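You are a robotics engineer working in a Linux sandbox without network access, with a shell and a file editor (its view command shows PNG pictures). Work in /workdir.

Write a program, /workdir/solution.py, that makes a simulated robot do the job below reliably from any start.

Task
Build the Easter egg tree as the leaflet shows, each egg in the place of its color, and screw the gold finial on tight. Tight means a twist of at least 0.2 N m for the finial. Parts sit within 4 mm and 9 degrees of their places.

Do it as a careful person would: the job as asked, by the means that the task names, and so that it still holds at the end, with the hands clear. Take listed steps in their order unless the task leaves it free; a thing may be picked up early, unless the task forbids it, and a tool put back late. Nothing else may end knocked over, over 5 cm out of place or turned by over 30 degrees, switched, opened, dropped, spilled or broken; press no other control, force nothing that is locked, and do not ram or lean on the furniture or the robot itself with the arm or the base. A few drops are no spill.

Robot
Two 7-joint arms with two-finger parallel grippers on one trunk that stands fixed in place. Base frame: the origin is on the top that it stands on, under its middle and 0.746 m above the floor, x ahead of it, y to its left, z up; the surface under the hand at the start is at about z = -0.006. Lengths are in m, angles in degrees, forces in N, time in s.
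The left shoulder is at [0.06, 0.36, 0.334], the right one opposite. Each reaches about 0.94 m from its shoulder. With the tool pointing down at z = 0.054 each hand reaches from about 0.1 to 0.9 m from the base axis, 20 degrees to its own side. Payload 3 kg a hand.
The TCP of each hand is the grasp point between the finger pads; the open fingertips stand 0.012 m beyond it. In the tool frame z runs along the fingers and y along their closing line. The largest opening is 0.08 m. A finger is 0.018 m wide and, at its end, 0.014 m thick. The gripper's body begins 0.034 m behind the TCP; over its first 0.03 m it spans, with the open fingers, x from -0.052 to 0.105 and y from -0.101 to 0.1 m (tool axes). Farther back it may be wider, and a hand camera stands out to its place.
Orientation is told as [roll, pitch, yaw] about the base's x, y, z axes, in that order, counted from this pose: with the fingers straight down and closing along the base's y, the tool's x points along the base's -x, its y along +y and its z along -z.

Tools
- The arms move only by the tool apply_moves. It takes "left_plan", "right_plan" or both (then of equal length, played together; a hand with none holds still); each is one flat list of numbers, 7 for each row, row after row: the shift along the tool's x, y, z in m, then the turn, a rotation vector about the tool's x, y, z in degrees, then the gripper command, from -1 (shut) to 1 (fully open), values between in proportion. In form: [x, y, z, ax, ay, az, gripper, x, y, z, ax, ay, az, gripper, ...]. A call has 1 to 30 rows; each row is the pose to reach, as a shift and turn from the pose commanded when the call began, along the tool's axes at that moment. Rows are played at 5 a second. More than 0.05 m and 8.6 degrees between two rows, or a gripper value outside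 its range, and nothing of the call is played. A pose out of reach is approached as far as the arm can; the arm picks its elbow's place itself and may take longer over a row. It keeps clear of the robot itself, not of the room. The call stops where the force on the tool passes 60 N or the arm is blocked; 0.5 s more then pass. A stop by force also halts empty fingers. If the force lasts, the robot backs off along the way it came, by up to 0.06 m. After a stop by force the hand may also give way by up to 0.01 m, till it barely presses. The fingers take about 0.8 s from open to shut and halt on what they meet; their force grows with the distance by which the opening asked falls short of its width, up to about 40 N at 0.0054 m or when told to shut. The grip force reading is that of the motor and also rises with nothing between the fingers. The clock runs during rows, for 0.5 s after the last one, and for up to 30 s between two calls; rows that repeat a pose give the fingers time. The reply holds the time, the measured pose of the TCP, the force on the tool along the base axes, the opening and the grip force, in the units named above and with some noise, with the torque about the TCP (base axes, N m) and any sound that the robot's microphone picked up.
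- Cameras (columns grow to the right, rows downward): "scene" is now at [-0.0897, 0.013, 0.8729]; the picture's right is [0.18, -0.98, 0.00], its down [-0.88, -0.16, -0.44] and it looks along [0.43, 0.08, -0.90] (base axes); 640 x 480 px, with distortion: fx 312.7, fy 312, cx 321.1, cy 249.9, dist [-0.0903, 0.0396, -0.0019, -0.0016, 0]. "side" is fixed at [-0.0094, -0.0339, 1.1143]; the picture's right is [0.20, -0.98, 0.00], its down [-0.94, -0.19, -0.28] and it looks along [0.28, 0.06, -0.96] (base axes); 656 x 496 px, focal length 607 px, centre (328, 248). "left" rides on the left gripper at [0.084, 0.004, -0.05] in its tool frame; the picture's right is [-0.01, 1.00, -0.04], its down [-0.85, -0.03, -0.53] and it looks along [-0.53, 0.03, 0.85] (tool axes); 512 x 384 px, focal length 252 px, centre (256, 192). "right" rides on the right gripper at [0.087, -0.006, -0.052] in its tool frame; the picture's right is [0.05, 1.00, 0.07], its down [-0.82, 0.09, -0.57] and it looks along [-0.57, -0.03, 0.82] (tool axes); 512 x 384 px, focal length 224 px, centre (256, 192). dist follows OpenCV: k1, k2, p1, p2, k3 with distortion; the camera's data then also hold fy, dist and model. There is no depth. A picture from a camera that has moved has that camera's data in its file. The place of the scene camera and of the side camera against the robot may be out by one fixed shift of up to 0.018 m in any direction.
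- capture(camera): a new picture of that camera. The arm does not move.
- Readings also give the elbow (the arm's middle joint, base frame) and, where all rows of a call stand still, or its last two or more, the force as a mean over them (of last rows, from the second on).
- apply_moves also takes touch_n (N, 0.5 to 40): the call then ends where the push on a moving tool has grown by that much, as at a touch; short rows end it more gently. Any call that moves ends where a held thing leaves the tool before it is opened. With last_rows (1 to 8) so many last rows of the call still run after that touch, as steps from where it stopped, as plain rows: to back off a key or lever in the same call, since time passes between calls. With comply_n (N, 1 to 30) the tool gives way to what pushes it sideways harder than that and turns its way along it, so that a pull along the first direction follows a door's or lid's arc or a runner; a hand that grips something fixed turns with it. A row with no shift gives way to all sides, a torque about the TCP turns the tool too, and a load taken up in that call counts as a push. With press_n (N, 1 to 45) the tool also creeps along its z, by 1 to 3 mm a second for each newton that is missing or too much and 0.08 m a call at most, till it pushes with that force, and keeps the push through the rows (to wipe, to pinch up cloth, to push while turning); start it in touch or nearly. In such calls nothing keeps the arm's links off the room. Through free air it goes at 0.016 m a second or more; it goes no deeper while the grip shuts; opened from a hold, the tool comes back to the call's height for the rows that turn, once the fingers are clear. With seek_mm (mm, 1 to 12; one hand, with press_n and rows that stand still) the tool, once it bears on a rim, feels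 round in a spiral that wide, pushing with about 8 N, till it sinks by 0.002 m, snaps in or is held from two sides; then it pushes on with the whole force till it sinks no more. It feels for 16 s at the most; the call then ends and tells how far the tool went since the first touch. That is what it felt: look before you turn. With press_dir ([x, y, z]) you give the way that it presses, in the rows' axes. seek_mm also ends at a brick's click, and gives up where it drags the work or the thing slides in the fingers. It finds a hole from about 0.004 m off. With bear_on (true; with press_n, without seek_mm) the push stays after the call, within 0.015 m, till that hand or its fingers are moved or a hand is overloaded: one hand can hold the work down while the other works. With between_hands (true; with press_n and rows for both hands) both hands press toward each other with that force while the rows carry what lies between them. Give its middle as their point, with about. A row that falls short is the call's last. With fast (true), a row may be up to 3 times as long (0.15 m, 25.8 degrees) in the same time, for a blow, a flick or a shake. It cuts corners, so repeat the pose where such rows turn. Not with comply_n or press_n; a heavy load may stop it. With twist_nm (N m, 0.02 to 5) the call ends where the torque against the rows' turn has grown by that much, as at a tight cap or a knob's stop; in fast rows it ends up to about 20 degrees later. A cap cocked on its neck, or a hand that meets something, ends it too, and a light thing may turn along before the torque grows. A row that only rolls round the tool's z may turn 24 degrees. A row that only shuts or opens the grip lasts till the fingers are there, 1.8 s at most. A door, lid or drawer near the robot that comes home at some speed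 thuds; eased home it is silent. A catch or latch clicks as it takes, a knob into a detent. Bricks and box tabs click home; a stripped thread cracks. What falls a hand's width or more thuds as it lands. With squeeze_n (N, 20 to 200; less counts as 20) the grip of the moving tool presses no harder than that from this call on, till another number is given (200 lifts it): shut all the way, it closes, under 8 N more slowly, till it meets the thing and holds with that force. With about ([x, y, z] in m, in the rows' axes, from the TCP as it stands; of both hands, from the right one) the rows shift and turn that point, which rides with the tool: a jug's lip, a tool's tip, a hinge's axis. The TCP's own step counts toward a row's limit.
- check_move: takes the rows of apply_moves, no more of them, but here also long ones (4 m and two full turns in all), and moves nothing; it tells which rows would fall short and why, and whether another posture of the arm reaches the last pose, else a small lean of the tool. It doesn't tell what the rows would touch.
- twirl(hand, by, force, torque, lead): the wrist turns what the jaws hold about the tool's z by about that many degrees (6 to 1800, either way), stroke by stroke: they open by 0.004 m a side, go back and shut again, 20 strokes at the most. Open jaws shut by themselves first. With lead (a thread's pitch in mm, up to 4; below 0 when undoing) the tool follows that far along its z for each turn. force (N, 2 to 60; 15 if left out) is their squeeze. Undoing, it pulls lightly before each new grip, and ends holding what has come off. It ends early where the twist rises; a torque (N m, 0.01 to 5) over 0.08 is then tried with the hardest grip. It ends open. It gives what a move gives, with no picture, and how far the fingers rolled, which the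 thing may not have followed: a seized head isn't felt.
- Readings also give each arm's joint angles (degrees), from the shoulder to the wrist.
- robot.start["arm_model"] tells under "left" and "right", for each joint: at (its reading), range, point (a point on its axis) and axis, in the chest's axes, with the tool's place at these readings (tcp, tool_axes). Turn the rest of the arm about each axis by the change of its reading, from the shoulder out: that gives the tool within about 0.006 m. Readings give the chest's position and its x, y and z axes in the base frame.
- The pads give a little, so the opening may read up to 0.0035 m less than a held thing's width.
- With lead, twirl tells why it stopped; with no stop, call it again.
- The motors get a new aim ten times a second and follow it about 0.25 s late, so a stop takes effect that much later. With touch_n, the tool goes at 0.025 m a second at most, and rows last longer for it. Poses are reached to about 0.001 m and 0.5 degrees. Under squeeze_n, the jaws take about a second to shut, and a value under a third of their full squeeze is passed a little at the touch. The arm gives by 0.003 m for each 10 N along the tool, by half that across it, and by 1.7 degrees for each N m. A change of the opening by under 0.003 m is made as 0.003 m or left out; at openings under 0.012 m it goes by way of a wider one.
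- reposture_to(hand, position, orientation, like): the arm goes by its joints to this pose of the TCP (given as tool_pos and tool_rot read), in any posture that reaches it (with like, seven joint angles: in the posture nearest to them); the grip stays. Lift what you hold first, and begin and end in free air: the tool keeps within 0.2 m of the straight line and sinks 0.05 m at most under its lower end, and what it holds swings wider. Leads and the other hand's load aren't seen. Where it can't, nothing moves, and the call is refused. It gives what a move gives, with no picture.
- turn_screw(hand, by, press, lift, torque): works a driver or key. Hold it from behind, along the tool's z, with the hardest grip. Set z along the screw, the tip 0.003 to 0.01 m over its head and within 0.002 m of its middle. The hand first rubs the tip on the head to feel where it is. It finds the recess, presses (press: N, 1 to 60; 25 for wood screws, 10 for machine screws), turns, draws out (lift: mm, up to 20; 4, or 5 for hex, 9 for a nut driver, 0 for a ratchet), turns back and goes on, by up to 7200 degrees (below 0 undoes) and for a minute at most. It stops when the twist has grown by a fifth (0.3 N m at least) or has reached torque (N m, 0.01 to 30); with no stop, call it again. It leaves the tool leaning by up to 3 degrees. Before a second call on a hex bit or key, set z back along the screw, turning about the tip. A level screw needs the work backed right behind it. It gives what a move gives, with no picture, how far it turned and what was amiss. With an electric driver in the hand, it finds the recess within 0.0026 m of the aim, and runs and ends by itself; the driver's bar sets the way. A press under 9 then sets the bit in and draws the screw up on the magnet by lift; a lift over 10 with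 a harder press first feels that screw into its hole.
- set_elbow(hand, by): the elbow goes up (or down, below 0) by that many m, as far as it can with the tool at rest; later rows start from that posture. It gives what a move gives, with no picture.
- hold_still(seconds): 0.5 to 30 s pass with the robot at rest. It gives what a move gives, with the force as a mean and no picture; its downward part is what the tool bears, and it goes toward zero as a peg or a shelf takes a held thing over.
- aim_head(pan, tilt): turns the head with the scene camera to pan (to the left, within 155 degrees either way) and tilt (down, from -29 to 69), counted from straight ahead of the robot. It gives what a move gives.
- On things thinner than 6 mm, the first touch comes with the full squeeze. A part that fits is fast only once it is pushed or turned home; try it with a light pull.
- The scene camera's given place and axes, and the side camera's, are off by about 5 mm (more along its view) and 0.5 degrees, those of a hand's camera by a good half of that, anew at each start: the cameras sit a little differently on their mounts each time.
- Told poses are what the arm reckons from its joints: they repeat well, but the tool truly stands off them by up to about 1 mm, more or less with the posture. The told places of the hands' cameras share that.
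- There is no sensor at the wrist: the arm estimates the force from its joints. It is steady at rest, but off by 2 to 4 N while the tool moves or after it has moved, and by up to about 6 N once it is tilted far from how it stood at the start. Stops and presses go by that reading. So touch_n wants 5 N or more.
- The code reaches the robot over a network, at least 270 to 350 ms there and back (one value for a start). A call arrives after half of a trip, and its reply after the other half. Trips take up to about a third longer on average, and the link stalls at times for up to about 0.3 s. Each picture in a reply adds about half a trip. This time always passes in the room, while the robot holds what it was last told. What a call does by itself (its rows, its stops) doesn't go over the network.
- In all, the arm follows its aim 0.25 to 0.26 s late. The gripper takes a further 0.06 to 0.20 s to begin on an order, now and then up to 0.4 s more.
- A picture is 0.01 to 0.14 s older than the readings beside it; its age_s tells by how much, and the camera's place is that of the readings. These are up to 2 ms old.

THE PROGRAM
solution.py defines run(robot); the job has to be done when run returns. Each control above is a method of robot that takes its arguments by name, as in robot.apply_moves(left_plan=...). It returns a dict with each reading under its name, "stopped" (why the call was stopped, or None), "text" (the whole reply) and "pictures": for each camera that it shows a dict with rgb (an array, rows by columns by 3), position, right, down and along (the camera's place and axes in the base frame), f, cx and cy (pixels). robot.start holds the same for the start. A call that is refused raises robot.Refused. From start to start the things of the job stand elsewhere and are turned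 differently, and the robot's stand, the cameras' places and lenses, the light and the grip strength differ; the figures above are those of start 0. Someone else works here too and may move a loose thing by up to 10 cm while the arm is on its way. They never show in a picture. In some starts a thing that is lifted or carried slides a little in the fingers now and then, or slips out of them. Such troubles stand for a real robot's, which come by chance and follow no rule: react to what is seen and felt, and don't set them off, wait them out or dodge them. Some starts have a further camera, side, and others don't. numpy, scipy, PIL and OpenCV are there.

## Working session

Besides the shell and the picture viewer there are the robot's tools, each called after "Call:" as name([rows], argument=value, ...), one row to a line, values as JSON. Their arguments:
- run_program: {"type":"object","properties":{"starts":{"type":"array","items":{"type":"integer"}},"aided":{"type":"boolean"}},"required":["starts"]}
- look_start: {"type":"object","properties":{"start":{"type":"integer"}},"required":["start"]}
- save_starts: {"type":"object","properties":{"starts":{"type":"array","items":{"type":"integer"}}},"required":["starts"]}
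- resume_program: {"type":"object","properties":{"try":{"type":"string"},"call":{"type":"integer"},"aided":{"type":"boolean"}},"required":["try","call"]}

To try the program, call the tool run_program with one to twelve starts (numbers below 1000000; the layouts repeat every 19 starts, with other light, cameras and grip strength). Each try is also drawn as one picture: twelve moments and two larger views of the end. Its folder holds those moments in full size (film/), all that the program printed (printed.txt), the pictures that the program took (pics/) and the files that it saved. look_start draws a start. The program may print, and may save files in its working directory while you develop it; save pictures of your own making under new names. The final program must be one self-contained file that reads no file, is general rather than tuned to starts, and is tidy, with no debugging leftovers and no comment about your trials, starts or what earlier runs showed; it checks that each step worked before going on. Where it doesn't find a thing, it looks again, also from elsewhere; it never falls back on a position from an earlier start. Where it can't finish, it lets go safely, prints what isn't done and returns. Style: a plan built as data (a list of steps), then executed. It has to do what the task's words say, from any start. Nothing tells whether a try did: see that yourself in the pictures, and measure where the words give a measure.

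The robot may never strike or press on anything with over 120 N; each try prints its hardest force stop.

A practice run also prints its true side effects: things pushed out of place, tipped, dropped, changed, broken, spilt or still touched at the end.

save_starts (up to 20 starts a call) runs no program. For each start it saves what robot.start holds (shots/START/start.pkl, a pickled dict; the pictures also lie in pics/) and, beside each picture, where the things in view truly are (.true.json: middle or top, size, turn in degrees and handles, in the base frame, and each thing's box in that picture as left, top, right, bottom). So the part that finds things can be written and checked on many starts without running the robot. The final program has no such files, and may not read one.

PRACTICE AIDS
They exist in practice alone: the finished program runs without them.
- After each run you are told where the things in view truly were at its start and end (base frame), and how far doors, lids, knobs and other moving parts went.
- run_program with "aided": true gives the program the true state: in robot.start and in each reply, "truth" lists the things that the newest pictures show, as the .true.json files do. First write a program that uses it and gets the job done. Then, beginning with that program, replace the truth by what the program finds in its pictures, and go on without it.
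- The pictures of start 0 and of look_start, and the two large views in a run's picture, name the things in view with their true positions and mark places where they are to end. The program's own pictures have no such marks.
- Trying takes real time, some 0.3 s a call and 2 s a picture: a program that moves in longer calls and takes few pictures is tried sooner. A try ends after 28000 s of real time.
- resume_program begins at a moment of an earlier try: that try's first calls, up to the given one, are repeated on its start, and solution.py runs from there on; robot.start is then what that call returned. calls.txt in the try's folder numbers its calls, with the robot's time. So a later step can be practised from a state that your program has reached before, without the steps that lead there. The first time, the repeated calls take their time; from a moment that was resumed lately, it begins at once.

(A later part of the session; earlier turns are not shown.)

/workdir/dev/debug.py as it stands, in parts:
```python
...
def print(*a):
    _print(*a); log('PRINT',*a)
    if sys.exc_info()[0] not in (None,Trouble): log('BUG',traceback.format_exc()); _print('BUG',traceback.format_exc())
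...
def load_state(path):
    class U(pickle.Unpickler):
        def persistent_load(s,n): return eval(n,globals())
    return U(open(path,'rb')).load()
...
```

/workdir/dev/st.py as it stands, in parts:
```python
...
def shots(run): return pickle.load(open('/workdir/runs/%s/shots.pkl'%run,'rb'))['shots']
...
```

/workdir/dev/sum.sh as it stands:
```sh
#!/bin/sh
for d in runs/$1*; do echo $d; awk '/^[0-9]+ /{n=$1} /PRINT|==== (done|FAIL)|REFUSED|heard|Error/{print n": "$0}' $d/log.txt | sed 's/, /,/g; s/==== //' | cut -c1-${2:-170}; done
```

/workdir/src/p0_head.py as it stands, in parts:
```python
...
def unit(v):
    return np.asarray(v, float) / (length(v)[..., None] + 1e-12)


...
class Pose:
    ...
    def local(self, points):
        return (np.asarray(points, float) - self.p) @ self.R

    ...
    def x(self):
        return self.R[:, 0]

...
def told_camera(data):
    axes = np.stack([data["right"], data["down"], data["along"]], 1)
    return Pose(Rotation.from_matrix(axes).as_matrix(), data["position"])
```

Call:
run_program(starts=[20,21,22,23,24,25,26], aided=true)

```text
start 20: the program ran to its end; ended at 1112 s after 634 calls; force stops 0; side effects: none; picture: runs/036_start20/film.png
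truly, at the start (base frame, m): longest branch middle [0.417, 0.273, 0.02], turned 79.0 degrees; spacer bead middle [0.23, -0.021, 0.012], turned -44.0 degrees; pink peg egg middle [0.399, -0.274, 0.02], turned 70.0 degrees; blue peg egg middle [0.349, -0.149, 0.02], turned -6.0 degrees; long branch middle [0.536, 0.258, 0.02], turned 84.0 degrees; spacer bead middle [0.277, 0.33, 0.012], turned 0.0 degrees; yellow peg egg middle [0.317, -0.196, 0.02], turned 153.0 degrees; green peg egg middle [0.585, -0.245, 0.006], turned 23.0 degrees; short branch middle [0.344, 0.281, 0.02], turned 87.0 degrees; spacer bead middle [0.221, 0.176, 0.005], turned 105.0 degrees; blue peg egg middle [0.508, -0.384, 0.012], turned -27.0 degrees; pink peg egg middle [0.448, -0.362, 0.012], turned -31.0 degrees; shortest branch middle [0.471, 0.261, 0.02], turned 82.0 degrees; spacer bead middle [0.485, -0.068, 0.012], turned -145.0 degrees; green peg egg middle [0.382, -0.21, 0.02], turned 105.0 degrees; yellow peg egg middle [0.272, 0.232, 0.02], turned 168.0 degrees
truly, at the end (base frame, m): longest branch middle [0.422, 0.044, 0.053], turned 85.0 degrees; spacer bead middle [0.422, 0.044, 0.066], turned -129.0 degrees; pink peg egg middle [0.416, -0.027, 0.144], turned -162.0 degrees; blue peg egg middle [0.429, 0.114, 0.144], turned 24.0 degrees; long branch middle [0.422, 0.043, 0.088], turned 176.0 degrees; spacer bead middle [0.422, 0.044, 0.136], turned 131.0 degrees; yellow peg egg middle [0.474, 0.039, 0.179], turned 138.0 degrees; green peg egg middle [0.37, 0.049, 0.179], turned 68.0 degrees; short branch middle [0.422, 0.044, 0.123], turned 85.0 degrees; spacer bead middle [0.422, 0.044, 0.101], turned 15.0 degrees; blue peg egg middle [0.413, -0.072, 0.073], turned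 -131.0 degrees; pink peg egg middle [0.431, 0.161, 0.073], turned 45.0 degrees; shortest branch middle [0.422, 0.044, 0.159], turned -6.0 degrees; spacer bead middle [0.422, 0.044, 0.172], turned 95.0 degrees; green peg egg middle [0.517, 0.036, 0.109], turned -135.0 degrees; yellow peg egg middle [0.326, 0.051, 0.109], turned 64.0 degrees
The finial takes 0.41 N m after 4.5 turns.
To set the pink egg on the longest branch: the pink egg is not where it was.
The tree is built and its finial is tight.
wall 1469 robot 1332 calls 634 rss 361

start 21: the program ran to its end; ended at 1199 s after 707 calls; force stops 0; side effects: none; picture: runs/036_start21/film.png
truly, at the start (base frame, m): longest branch middle [0.344, 0.278, 0.028], turned 89.0 degrees; spacer bead middle [0.169, 0.05, 0.013], turned -135.0 degrees; pink peg egg middle [0.347, -0.322, 0.028], turned 0.0 degrees; blue peg egg middle [0.206, 0.274, 0.028], turned 28.0 degrees; long branch middle [0.445, 0.265, 0.028], turned -93.0 degrees; spacer bead middle [0.098, -0.032, 0.013], turned 113.0 degrees; yellow peg egg middle [0.397, -0.209, 0.028], turned 44.0 degrees; green peg egg middle [0.325, -0.183, 0.028], turned -86.0 degrees; short branch middle [0.28, 0.286, 0.028], turned 90.0 degrees; spacer bead middle [0.482, -0.093, 0.021], turned -142.0 degrees; blue peg egg middle [0.35, -0.117, 0.028], turned -147.0 degrees; pink peg egg middle [0.552, -0.237, 0.014], turned -57.0 degrees; shortest branch middle [0.395, 0.267, 0.028], turned 93.0 degrees; spacer bead middle [0.38, -0.284, 0.021], turned -35.0 degrees; green peg egg middle [0.232, -0.176, 0.028], turned -148.0 degrees; yellow peg egg middle [0.445, -0.369, 0.02], turned -143.0 degrees
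truly, at the end (base frame, m): longest branch middle [0.375, 0.046, 0.062], turned 91.0 degrees; spacer bead middle [0.375, 0.046, 0.147], turned 179.0 degrees; pink peg egg middle [0.372, 0.166, 0.083], turned 122.0 degrees; blue peg egg middle [0.378, -0.073, 0.083], turned 43.0 degrees; long branch middle [0.375, 0.047, 0.098], turned 1.0 degrees; spacer bead middle [0.375, 0.046, 0.183], turned 77.0 degrees; yellow peg egg middle [0.277, 0.044, 0.119], turned -106.0 degrees; green peg egg middle [0.322, 0.045, 0.19], turned -161.0 degrees; short branch middle [0.375, 0.046, 0.134], turned 91.0 degrees; spacer bead middle [0.375, 0.046, 0.075], turned -143.0 degrees; blue peg egg middle [0.374, 0.119, 0.155], turned -56.0 degrees; pink peg egg middle [0.376, -0.025, 0.155], turned 19.0 degrees; shortest branch middle [0.375, 0.046, 0.17], turned 1.0 degrees; spacer bead middle [0.375, 0.046, 0.111], turned -151.0 degrees; green peg egg middle [0.474, 0.048, 0.119], turned 77.0 degrees; yellow peg egg middle [0.428, 0.048, 0.19], turned -159.0 degrees
The finial takes 0.43 N m after 5.9 turns.
The tree is built and its finial is tight.
wall 1564 robot 1379 calls 707 rss 345

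start 22: the program ran to its end; ended at 1125 s after 650 calls; force stops 0; side effects: none; picture: runs/036_start22/film.png
truly, at the start (base frame, m): longest branch middle [0.429, 0.289, 0.027], turned 75.0 degrees; spacer bead middle [0.421, -0.205, 0.019], turned 145.0 degrees; pink peg egg middle [0.504, -0.196, 0.027], turned -92.0 degrees; blue peg egg middle [0.349, -0.159, 0.027], turned 17.0 degrees; long branch middle [0.545, 0.292, 0.027], turned 83.0 degrees; spacer bead middle [0.489, -0.339, 0.019], turned -13.0 degrees; yellow peg egg middle [0.381, -0.056, 0.027], turned 126.0 degrees; green peg egg middle [0.253, -0.121, 0.027], turned -148.0 degrees; short branch middle [0.358, 0.289, 0.027], turned 73.0 degrees; spacer bead middle [0.211, 0.069, 0.011], turned 167.0 degrees; blue peg egg middle [0.474, -0.12, 0.027], turned -49.0 degrees; pink peg egg middle [0.454, -0.238, 0.027], turned -154.0 degrees; shortest branch middle [0.491, 0.279, 0.027], turned -97.0 degrees; spacer bead middle [0.23, -0.002, 0.019], turned 69.0 degrees; green peg egg middle [0.336, -0.326, 0.027], turned -170.0 degrees; yellow peg egg middle [0.262, 0.233, 0.027], turned 87.0 degrees
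truly, at the end (base frame, m): longest branch middle [0.423, 0.046, 0.063], turned 82.0 degrees; spacer bead middle [0.423, 0.047, 0.189], turned -22.0 degrees; pink peg egg middle [0.411, -0.027, 0.159], turned -46.0 degrees; blue peg egg middle [0.405, -0.076, 0.084], turned 47.0 degrees; long branch middle [0.423, 0.047, 0.1], turned -9.0 degrees; spacer bead middle [0.423, 0.047, 0.114], turned 86.0 degrees; yellow peg egg middle [0.322, 0.063, 0.122], turned 126.0 degrees; green peg egg middle [0.368, 0.056, 0.197], turned 32.0 degrees; short branch middle [0.423, 0.047, 0.138], turned 81.0 degrees; spacer bead middle [0.423, 0.047, 0.151], turned -162.0 degrees; blue peg egg middle [0.435, 0.121, 0.159], turned 56.0 degrees; pink peg egg middle [0.441, 0.169, 0.084], turned 26.0 degrees; shortest branch middle [0.423, 0.047, 0.175], turned 171.0 degrees; spacer bead middle [0.422, 0.047, 0.076], turned -113.0 degrees; green peg egg middle [0.524, 0.031, 0.122], turned -140.0 degrees; yellow peg egg middle [0.478, 0.038, 0.197], turned 147.0 degrees
The finial takes 0.41 N m after 4.9 turns.
The tree is built and its finial is tight.
wall 1525 robot 1314 calls 650 rss 399

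start 23: the program ran to its end; ended at 1227 s after 694 calls; force stops 0; side effects: none; picture: runs/036_start23/film.png
truly, at the start (base frame, m): longest branch middle [0.361, 0.321, 0.024], turned 112.0 degrees; spacer bead middle [0.232, 0.234, 0.016], turned -31.0 degrees; pink peg egg middle [0.41, -0.121, 0.024], turned 6.0 degrees; blue peg egg middle [0.558, -0.265, 0.024], turned 77.0 degrees; long branch middle [0.455, 0.331, 0.024], turned 103.0 degrees; spacer bead middle [0.457, 0.008, 0.016], turned -102.0 degrees; yellow peg egg middle [0.479, -0.098, 0.024], turned 71.0 degrees; green peg egg middle [0.329, 0.185, 0.024], turned 128.0 degrees; short branch middle [0.277, 0.318, 0.024], turned -82.0 degrees; spacer bead middle [0.19, 0.303, 0.016], turned 27.0 degrees; blue peg egg middle [0.601, -0.121, 0.009], turned 86.0 degrees; pink peg egg middle [0.327, -0.086, 0.024], turned 31.0 degrees; shortest branch middle [0.409, 0.335, 0.024], turned -77.0 degrees; spacer bead middle [0.368, -0.372, 0.008], turned -63.0 degrees; green peg egg middle [0.404, -0.187, 0.024], turned 58.0 degrees; yellow peg egg middle [0.484, -0.317, 0.016], turned 86.0 degrees
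truly, at the end (base frame, m): longest branch middle [0.404, 0.095, 0.059], turned 96.0 degrees; spacer bead middle [0.404, 0.095, 0.073], turned 33.0 degrees; pink peg egg middle [0.412, 0.021, 0.156], turned -159.0 degrees; blue peg egg middle [0.418, -0.028, 0.081], turned 32.0 degrees; long branch middle [0.404, 0.095, 0.097], turned -174.0 degrees; spacer bead middle [0.404, 0.095, 0.11], turned -36.0 degrees; yellow peg egg middle [0.459, 0.1, 0.193], turned 176.0 degrees; green peg egg middle [0.505, 0.106, 0.118], turned 83.0 degrees; short branch middle [0.404, 0.095, 0.134], turned -84.0 degrees; spacer bead middle [0.403, 0.095, 0.185], turned 105.0 degrees; blue peg egg middle [0.601, -0.121, 0.009], turned 86.0 degrees; pink peg egg middle [0.391, 0.219, 0.081], turned -89.0 degrees; shortest branch middle [0.404, 0.095, 0.171], turned -175.0 degrees; spacer bead middle [0.403, 0.095, 0.148], turned 1.0 degrees; green peg egg middle [0.349, 0.09, 0.193], turned 178.0 degrees; yellow peg egg middle [0.303, 0.084, 0.118], turned -169.0 degrees
To screw the finial on tight: the part has left the left hand.
The finial takes 0.46 N m after 5.6 turns.
To set the blue egg on the short branch: the blue egg is out of the hands' reach.
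To set the blue egg on the short branch: the blue egg is out of the hands' reach.
To set the blue egg on the short branch: the blue egg is out of the hands' reach.
To set the blue egg on the short branch: the blue egg is out of the hands' reach.
Not done: set the blue egg on the short branch
wall 1575 robot 1430 calls 694 rss 491

start 24: the program ran to its end; ended at 1262 s after 745 calls; force stops 0; side effects: none; picture: runs/036_start24/film.png
truly, at the start (base frame, m): longest branch middle [0.315, 0.296, 0.024], turned 96.0 degrees; spacer bead middle [0.143, 0.107, 0.009], turned 116.0 degrees; pink peg egg middle [0.489, -0.319, 0.016], turned 13.0 degrees; blue peg egg middle [0.553, -0.302, 0.016], turned -48.0 degrees; long branch middle [0.429, 0.318, 0.024], turned 93.0 degrees; spacer bead middle [0.372, -0.245, 0.016], turned -97.0 degrees; yellow peg egg middle [0.371, -0.158, 0.024], turned -66.0 degrees; green peg egg middle [0.552, -0.138, 0.01], turned 78.0 degrees; short branch middle [0.265, 0.302, 0.024], turned 93.0 degrees; spacer bead middle [0.187, -0.09, 0.009], turned -137.0 degrees; blue peg egg middle [0.479, -0.006, 0.024], turned 126.0 degrees; pink peg egg middle [0.212, 0.206, 0.024], turned 140.0 degrees; shortest branch middle [0.371, 0.303, 0.024], turned 107.0 degrees; spacer bead middle [0.49, 0.05, 0.016], turned -150.0 degrees; green peg egg middle [0.17, 0.288, 0.024], turned 34.0 degrees; yellow peg egg middle [0.457, -0.181, 0.024], turned 23.0 degrees
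truly, at the end (base frame, m): longest branch middle [0.375, 0.075, 0.057], turned 95.0 degrees; spacer bead middle [0.374, 0.075, 0.141], turned 173.0 degrees; pink peg egg middle [0.38, 0.005, 0.148], turned -151.0 degrees; blue peg egg middle [0.369, 0.146, 0.148], turned 57.0 degrees; long branch middle [0.374, 0.075, 0.092], turned 4.0 degrees; spacer bead middle [0.374, 0.075, 0.105], turned -116.0 degrees; yellow peg egg middle [0.278, 0.068, 0.113], turned -50.0 degrees; green peg egg middle [0.322, 0.07, 0.183], turned 88.0 degrees; short branch middle [0.374, 0.075, 0.128], turned 94.0 degrees; spacer bead middle [0.374, 0.074, 0.176], turned -122.0 degrees; blue peg egg middle [0.384, -0.042, 0.078], turned -144.0 degrees; pink peg egg middle [0.365, 0.192, 0.077], turned -71.0 degrees; shortest branch middle [0.374, 0.074, 0.163], turned 5.0 degrees; spacer bead middle [0.374, 0.075, 0.07], turned 131.0 degrees; green peg egg middle [0.471, 0.081, 0.113], turned 63.0 degrees; yellow peg egg middle [0.426, 0.079, 0.183], turned -127.0 degrees
To thread on the short branch: the short branch is not where it was.
The finial takes 0.84 N m after 6.0 turns.
The tree is built and its finial is tight.
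wall 1624 robot 1445 calls 745 rss 518

start 25: the program ran to its end; ended at 1497 s after 830 calls; force stops 0; side effects: none; picture: runs/036_start25/film.png
truly, at the start (base frame, m): longest branch middle [0.327, 0.301, 0.027], turned 98.0 degrees; spacer bead middle [0.491, -0.166, 0.019], turned -145.0 degrees; pink peg egg middle [0.437, -0.236, 0.027], turned -34.0 degrees; blue peg egg middle [0.35, -0.387, 0.013], turned 174.0 degrees; long branch middle [0.43, 0.318, 0.027], turned 94.0 degrees; spacer bead middle [0.198, 0.197, 0.019], turned -60.0 degrees; yellow peg egg middle [0.524, -0.034, 0.015], turned 45.0 degrees; green peg egg middle [0.593, -0.209, 0.013], turned 109.0 degrees; short branch middle [0.248, 0.294, 0.027], turned 86.0 degrees; spacer bead middle [0.524, -0.3, 0.019], turned 35.0 degrees; blue peg egg middle [0.315, -0.071, 0.027], turned 175.0 degrees; pink peg egg middle [0.205, 0.29, 0.027], turned 96.0 degrees; shortest branch middle [0.377, 0.292, 0.027], turned 93.0 degrees; spacer bead middle [0.205, -0.142, 0.019], turned 161.0 degrees; green peg egg middle [0.293, -0.154, 0.027], turned 21.0 degrees; yellow peg egg middle [0.351, -0.141, 0.027], turned 173.0 degrees
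truly, at the end (base frame, m): longest branch middle [0.372, 0.066, 0.061], turned 94.0 degrees; spacer bead middle [0.372, 0.066, 0.074], turned -12.0 degrees; pink peg egg middle [0.363, 0.183, 0.081], turned -65.0 degrees; blue peg egg middle [0.367, 0.138, 0.152], turned 58.0 degrees; long branch middle [0.372, 0.066, 0.096], turned 4.0 degrees; spacer bead middle [0.372, 0.066, 0.18], turned 162.0 degrees; yellow peg egg middle [0.424, 0.069, 0.188], turned 148.0 degrees; green peg egg middle [0.319, 0.065, 0.188], turned 57.0 degrees; short branch middle [0.372, 0.066, 0.132], turned 94.0 degrees; spacer bead middle [0.372, 0.066, 0.109], turned -167.0 degrees; blue peg egg middle [0.379, -0.052, 0.081], turned -170.0 degrees; pink peg egg middle [0.376, -0.005, 0.152], turned -24.0 degrees; shortest branch middle [0.372, 0.066, 0.167], turned -178.0 degrees; spacer bead middle [0.372, 0.066, 0.145], turned -134.0 degrees; green peg egg middle [0.469, 0.073, 0.117], turned 112.0 degrees; yellow peg egg middle [0.275, 0.06, 0.117], turned -157.0 degrees
The finial takes 0.42 N m after 6.4 turns.
To set the green egg on the long branch: something nearby is not where it was.
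To set the blue egg on the short branch: the blue egg does not go down to its place.
The tree is built and its finial is tight.
wall 2163 robot 1884 calls 830 rss 387

start 26: the program ran to its end; ended at 1111 s after 651 calls; force stops 0; side effects: none; picture: runs/036_start26/film.png
truly, at the start (base frame, m): longest branch middle [0.361, 0.234, 0.024], turned 88.0 degrees; spacer bead middle [0.164, 0.045, 0.008], turned 69.0 degrees; pink peg egg middle [0.403, -0.26, 0.023], turned 175.0 degrees; blue peg egg middle [0.364, -0.431, 0.016], turned 125.0 degrees; long branch middle [0.472, 0.226, 0.024], turned 103.0 degrees; spacer bead middle [0.209, -0.156, 0.016], turned 91.0 degrees; yellow peg egg middle [0.334, -0.263, 0.023], turned -133.0 degrees; green peg egg middle [0.469, -0.43, 0.016], turned -2.0 degrees; short branch middle [0.277, 0.227, 0.02], turned -67.0 degrees; spacer bead middle [0.267, -0.121, 0.016], turned -73.0 degrees; blue peg egg middle [0.22, 0.139, 0.024], turned -104.0 degrees; pink peg egg middle [0.426, -0.372, 0.024], turned -126.0 degrees; shortest branch middle [0.412, 0.218, 0.024], turned 86.0 degrees; spacer bead middle [0.348, -0.123, 0.016], turned 38.0 degrees; green peg egg middle [0.355, -0.315, 0.023], turned -6.0 degrees; yellow peg egg middle [0.344, -0.204, 0.023], turned 55.0 degrees
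truly, at the end (base frame, m): longest branch middle [0.371, -0.013, 0.058], turned -95.0 degrees; spacer bead middle [0.371, -0.012, 0.144], turned -100.0 degrees; pink peg egg middle [0.382, 0.107, 0.079], turned -79.0 degrees; blue peg egg middle [0.381, 0.059, 0.152], turned 170.0 degrees; long branch middle [0.371, -0.013, 0.094], turned -7.0 degrees; spacer bead middle [0.371, -0.013, 0.107], turned 29.0 degrees; yellow peg egg middle [0.425, -0.02, 0.187], turned -178.0 degrees; green peg egg middle [0.469, -0.025, 0.115], turned 73.0 degrees; short branch middle [0.371, -0.013, 0.13], turned 82.0 degrees; spacer bead middle [0.372, -0.012, 0.18], turned -108.0 degrees; blue peg egg middle [0.36, -0.132, 0.079], turned 137.0 degrees; pink peg egg middle [0.361, -0.084, 0.151], turned 175.0 degrees; shortest branch middle [0.371, -0.012, 0.166], turned 171.0 degrees; spacer bead middle [0.371, -0.013, 0.071], turned -13.0 degrees; green peg egg middle [0.318, -0.004, 0.187], turned 128.0 degrees; yellow peg egg middle [0.272, -0.002, 0.115], turned -34.0 degrees
The finial takes 0.98 N m after 5.0 turns.
The tree is built and its finial is tight.
wall 1538 robot 1366 calls 651 rss 389
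```

```bash
cd /workdir && cat dev/tw.sh; dev/tw.sh 036 2>&1 | cut -c1-250; grep -h "out of reach\|REFUSED\|crack\|BUG" runs/036*/log.txt | sed 's/, /,/g' | cut -c1-200 | head; dev/sum.sh 036_start25 | tail -9; dev/sum.sh 036_start23 | grep -B1 -A3 "left the" | cut -c1-200
```

```text
#!/bin/sh
# twists per stroke
for d in runs/$1*; do python - $d <<'E'
import re,sys
L=open(sys.argv[1]+'/log.txt').read(); a=L.find('STEP screw'); b=L.find('The finial takes')
rows=[m for m in (re.match(r'(\d+) [\d.]+ apply (\w) (\[.*?\]) (\[.*?\]) F (\[.*?\]) (\S+) w (\S+)(.*)',l) for l in L[a:b].split('\n')) if m]
out=[]
for p,q in zip(rows,rows[1:]):
    if 'torque grew' in p[8]: out.append('S')
    if p[2]==q[2] and float(q[7])-float(p[7])>0.008 and eval(p[3])[2]>0.15: out.append('%.2f'%(float(p[6])-float(q[6])))
print(sys.argv[1],' '.join(out))
E
done
runs/036_start20 0.00 -0.03 -0.05 -0.03 0.01 0.11 S 0.32 0.39 0.41
runs/036_start21 -0.07 0.00 0.00 -0.01 -0.01 -0.02 -0.01 S 0.26 0.43
runs/036_start22 -0.01 0.02 -0.08 0.03 -0.02 -0.01 0.11 S 0.25 0.31 0.40 0.35 0.41
runs/036_start23 -0.11 0.01 0.00 0.03 0.04 0.01 -0.06 S 0.27 0.40 0.46
runs/036_start24 -0.08 -0.04 -0.01 -0.01 -0.02 -0.01 -0.01 S 0.26 0.39 0.38 0.39 0.32 0.84
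runs/036_start25 -0.02 0.00 -0.05 -0.01 0.01 -0.02 0.02 0.00 S 0.26 0.24 0.42
runs/036_start26 -0.05 -0.01 0.02 0.01 0.00 -0.02 0.13 S 1.15 0.98
562: done set the yellow egg on the long branch 61s ERR [1.1,-0.0,-0.4] tilt 0/0
591: done set the pink egg on the short branch 59s ERR [-0.0,1.8,0.5] tilt 0/0
701: PRINT To set the blue egg on the short branch: the blue egg does not go down to its place.
744: done set the blue egg on the short branch 357s ERR [0.2,-1.6,1.0] tilt 0/0
772: done set the yellow egg on the shortest branch 65s ERR [0.1,-0.3,0.2] tilt 0/0
820: done set the green egg on the shortest branch 125s ERR [0.6,-0.4,0.2] tilt 0/0
828: done look the tree over 10s 
829: PRINT The tree is built and its finial is tight.
830: PRINT wall 2163 robot 1884 calls 830 rss 387
335: done thread a bead on the shortest branch 50s ERR [0.1,-0.2,-0.8] tilt 0/0
380: PRINT To screw the finial on tight: the part has left the left hand.
463: PRINT The finial takes 0.46 N m after 5.6 turns.
475: done screw the finial on tight 607s 
497: done set the blue egg on the longest branch 41s ERR [-0.4,0.1,-0.0] tilt 0/0
```

```bash
cd /workdir && python - <<'E'
from dev.st import *
S=shots('036_start23'); P=np.array([0.601,-0.121,0.009]); c=[]
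for s in S:
    if s['cam']=='scene': continue
    d=s['data']; l=told_camera(d).local(P); uv=np.array([d['cx'],d['cy']])+d['f']*l[:2]/l[2]
    if l[2]>0 and 40<uv[0]<470 and 30<uv[1]<300: c.append((l[2],uv,s))
c.sort(key=lambda x:x[0]); ims=[]
for z,uv,s in c[:6]:
    im=cv2.getRectSubPix(s['data']['rgb'],(200,150),tuple(map(float,uv))); ims.append(cv2.resize(im,(400,300),interpolation=cv2.INTER_CUBIC)); print(s['n'],z)
cv2.imwrite('/tmp/a.png',np.vstack([np.hstack(ims[:3]),np.hstack(ims[3:])])[...,::-1])
E
```

```text
615 0.14489040895841018
54 0.19895066348757173
23 0.20621416026812073
548 0.23814101292605921
92 0.2964073552348678
85 0.29691747121388234
```

View /tmp/a.png

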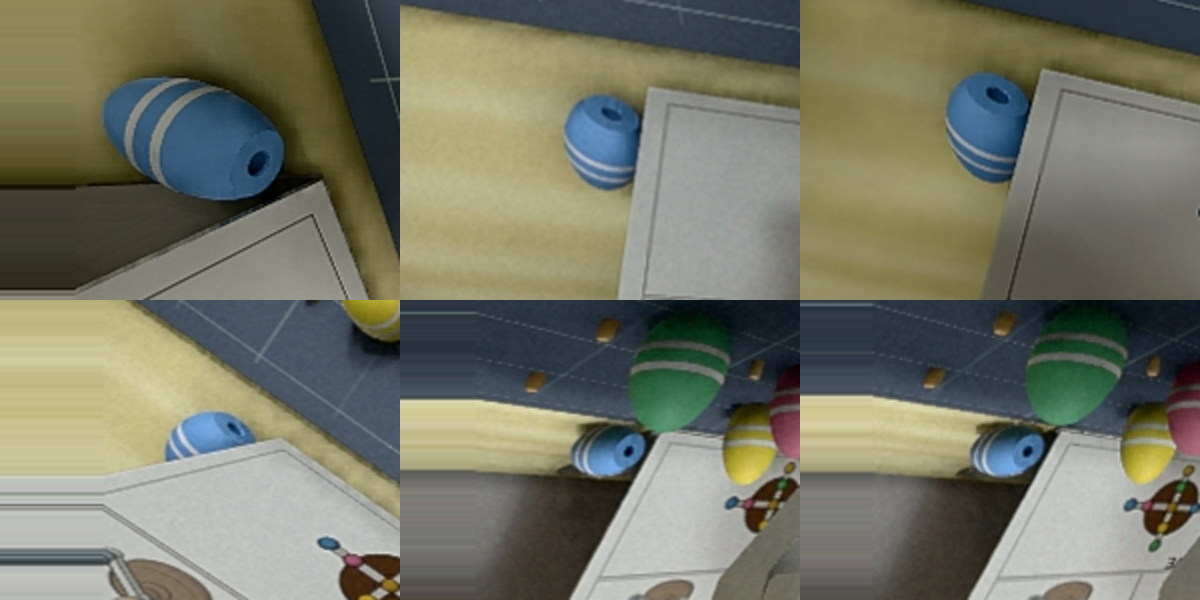

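```bash
cd /workdir && python - <<'E'
from dev.st import *
c=[]
for run in ('036_start23','036_start25','036_start21','035_start6'):
    B=load_state(sorted(glob.glob('runs/%s/state_*'%run))[0][5:]); sh=B.bench.sheet
    for s in shots(run):
        if s['cam']=='scene': continue
        for side in (1,-1):
            P=sh((0.21*side,0.12,-0.08)); d=s['data']; cam=told_camera(d); l=cam.local(P); uv=np.array([d['cx'],d['cy']])+d['f']*l[:2]/l[2]
            if l[2]>0 and 70<uv[0]<440 and 60<uv[1]<270: c.append((-side*unit(cam.p-P)@sh.x+0.5*l[2],run,s['n'],s['data']['rgb']))
c.sort(key=lambda x:x[0]); print([x[:3] for x in c[:8]]); ims=[x[3] for x in c[:8:2]]
cv2.imwrite('/tmp/a.png',(255*(np.vstack([np.hstack(ims[:2]),np.hstack(ims[2:])])[...,::-1]/255)**0.7).astype(np.uint8))
E
```

```text
[(np.float64(-0.05892369913820139), '036_start25', 45), (np.float64(-0.02544139595553574), '036_start21', 43), (np.float64(0.008120050047447647), '036_start25', 13), (np.float64(0.011749496833053152), '035_start6', 12), (np.float64(0.2642859584690578), '036_start25', 49), (np.float64(0.28425284693067543), '036_start21', 47), (np.float64(0.3138587605886769), '036_start25', 17), (np.float64(0.3289852521605382), '036_start23', 49)]
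```

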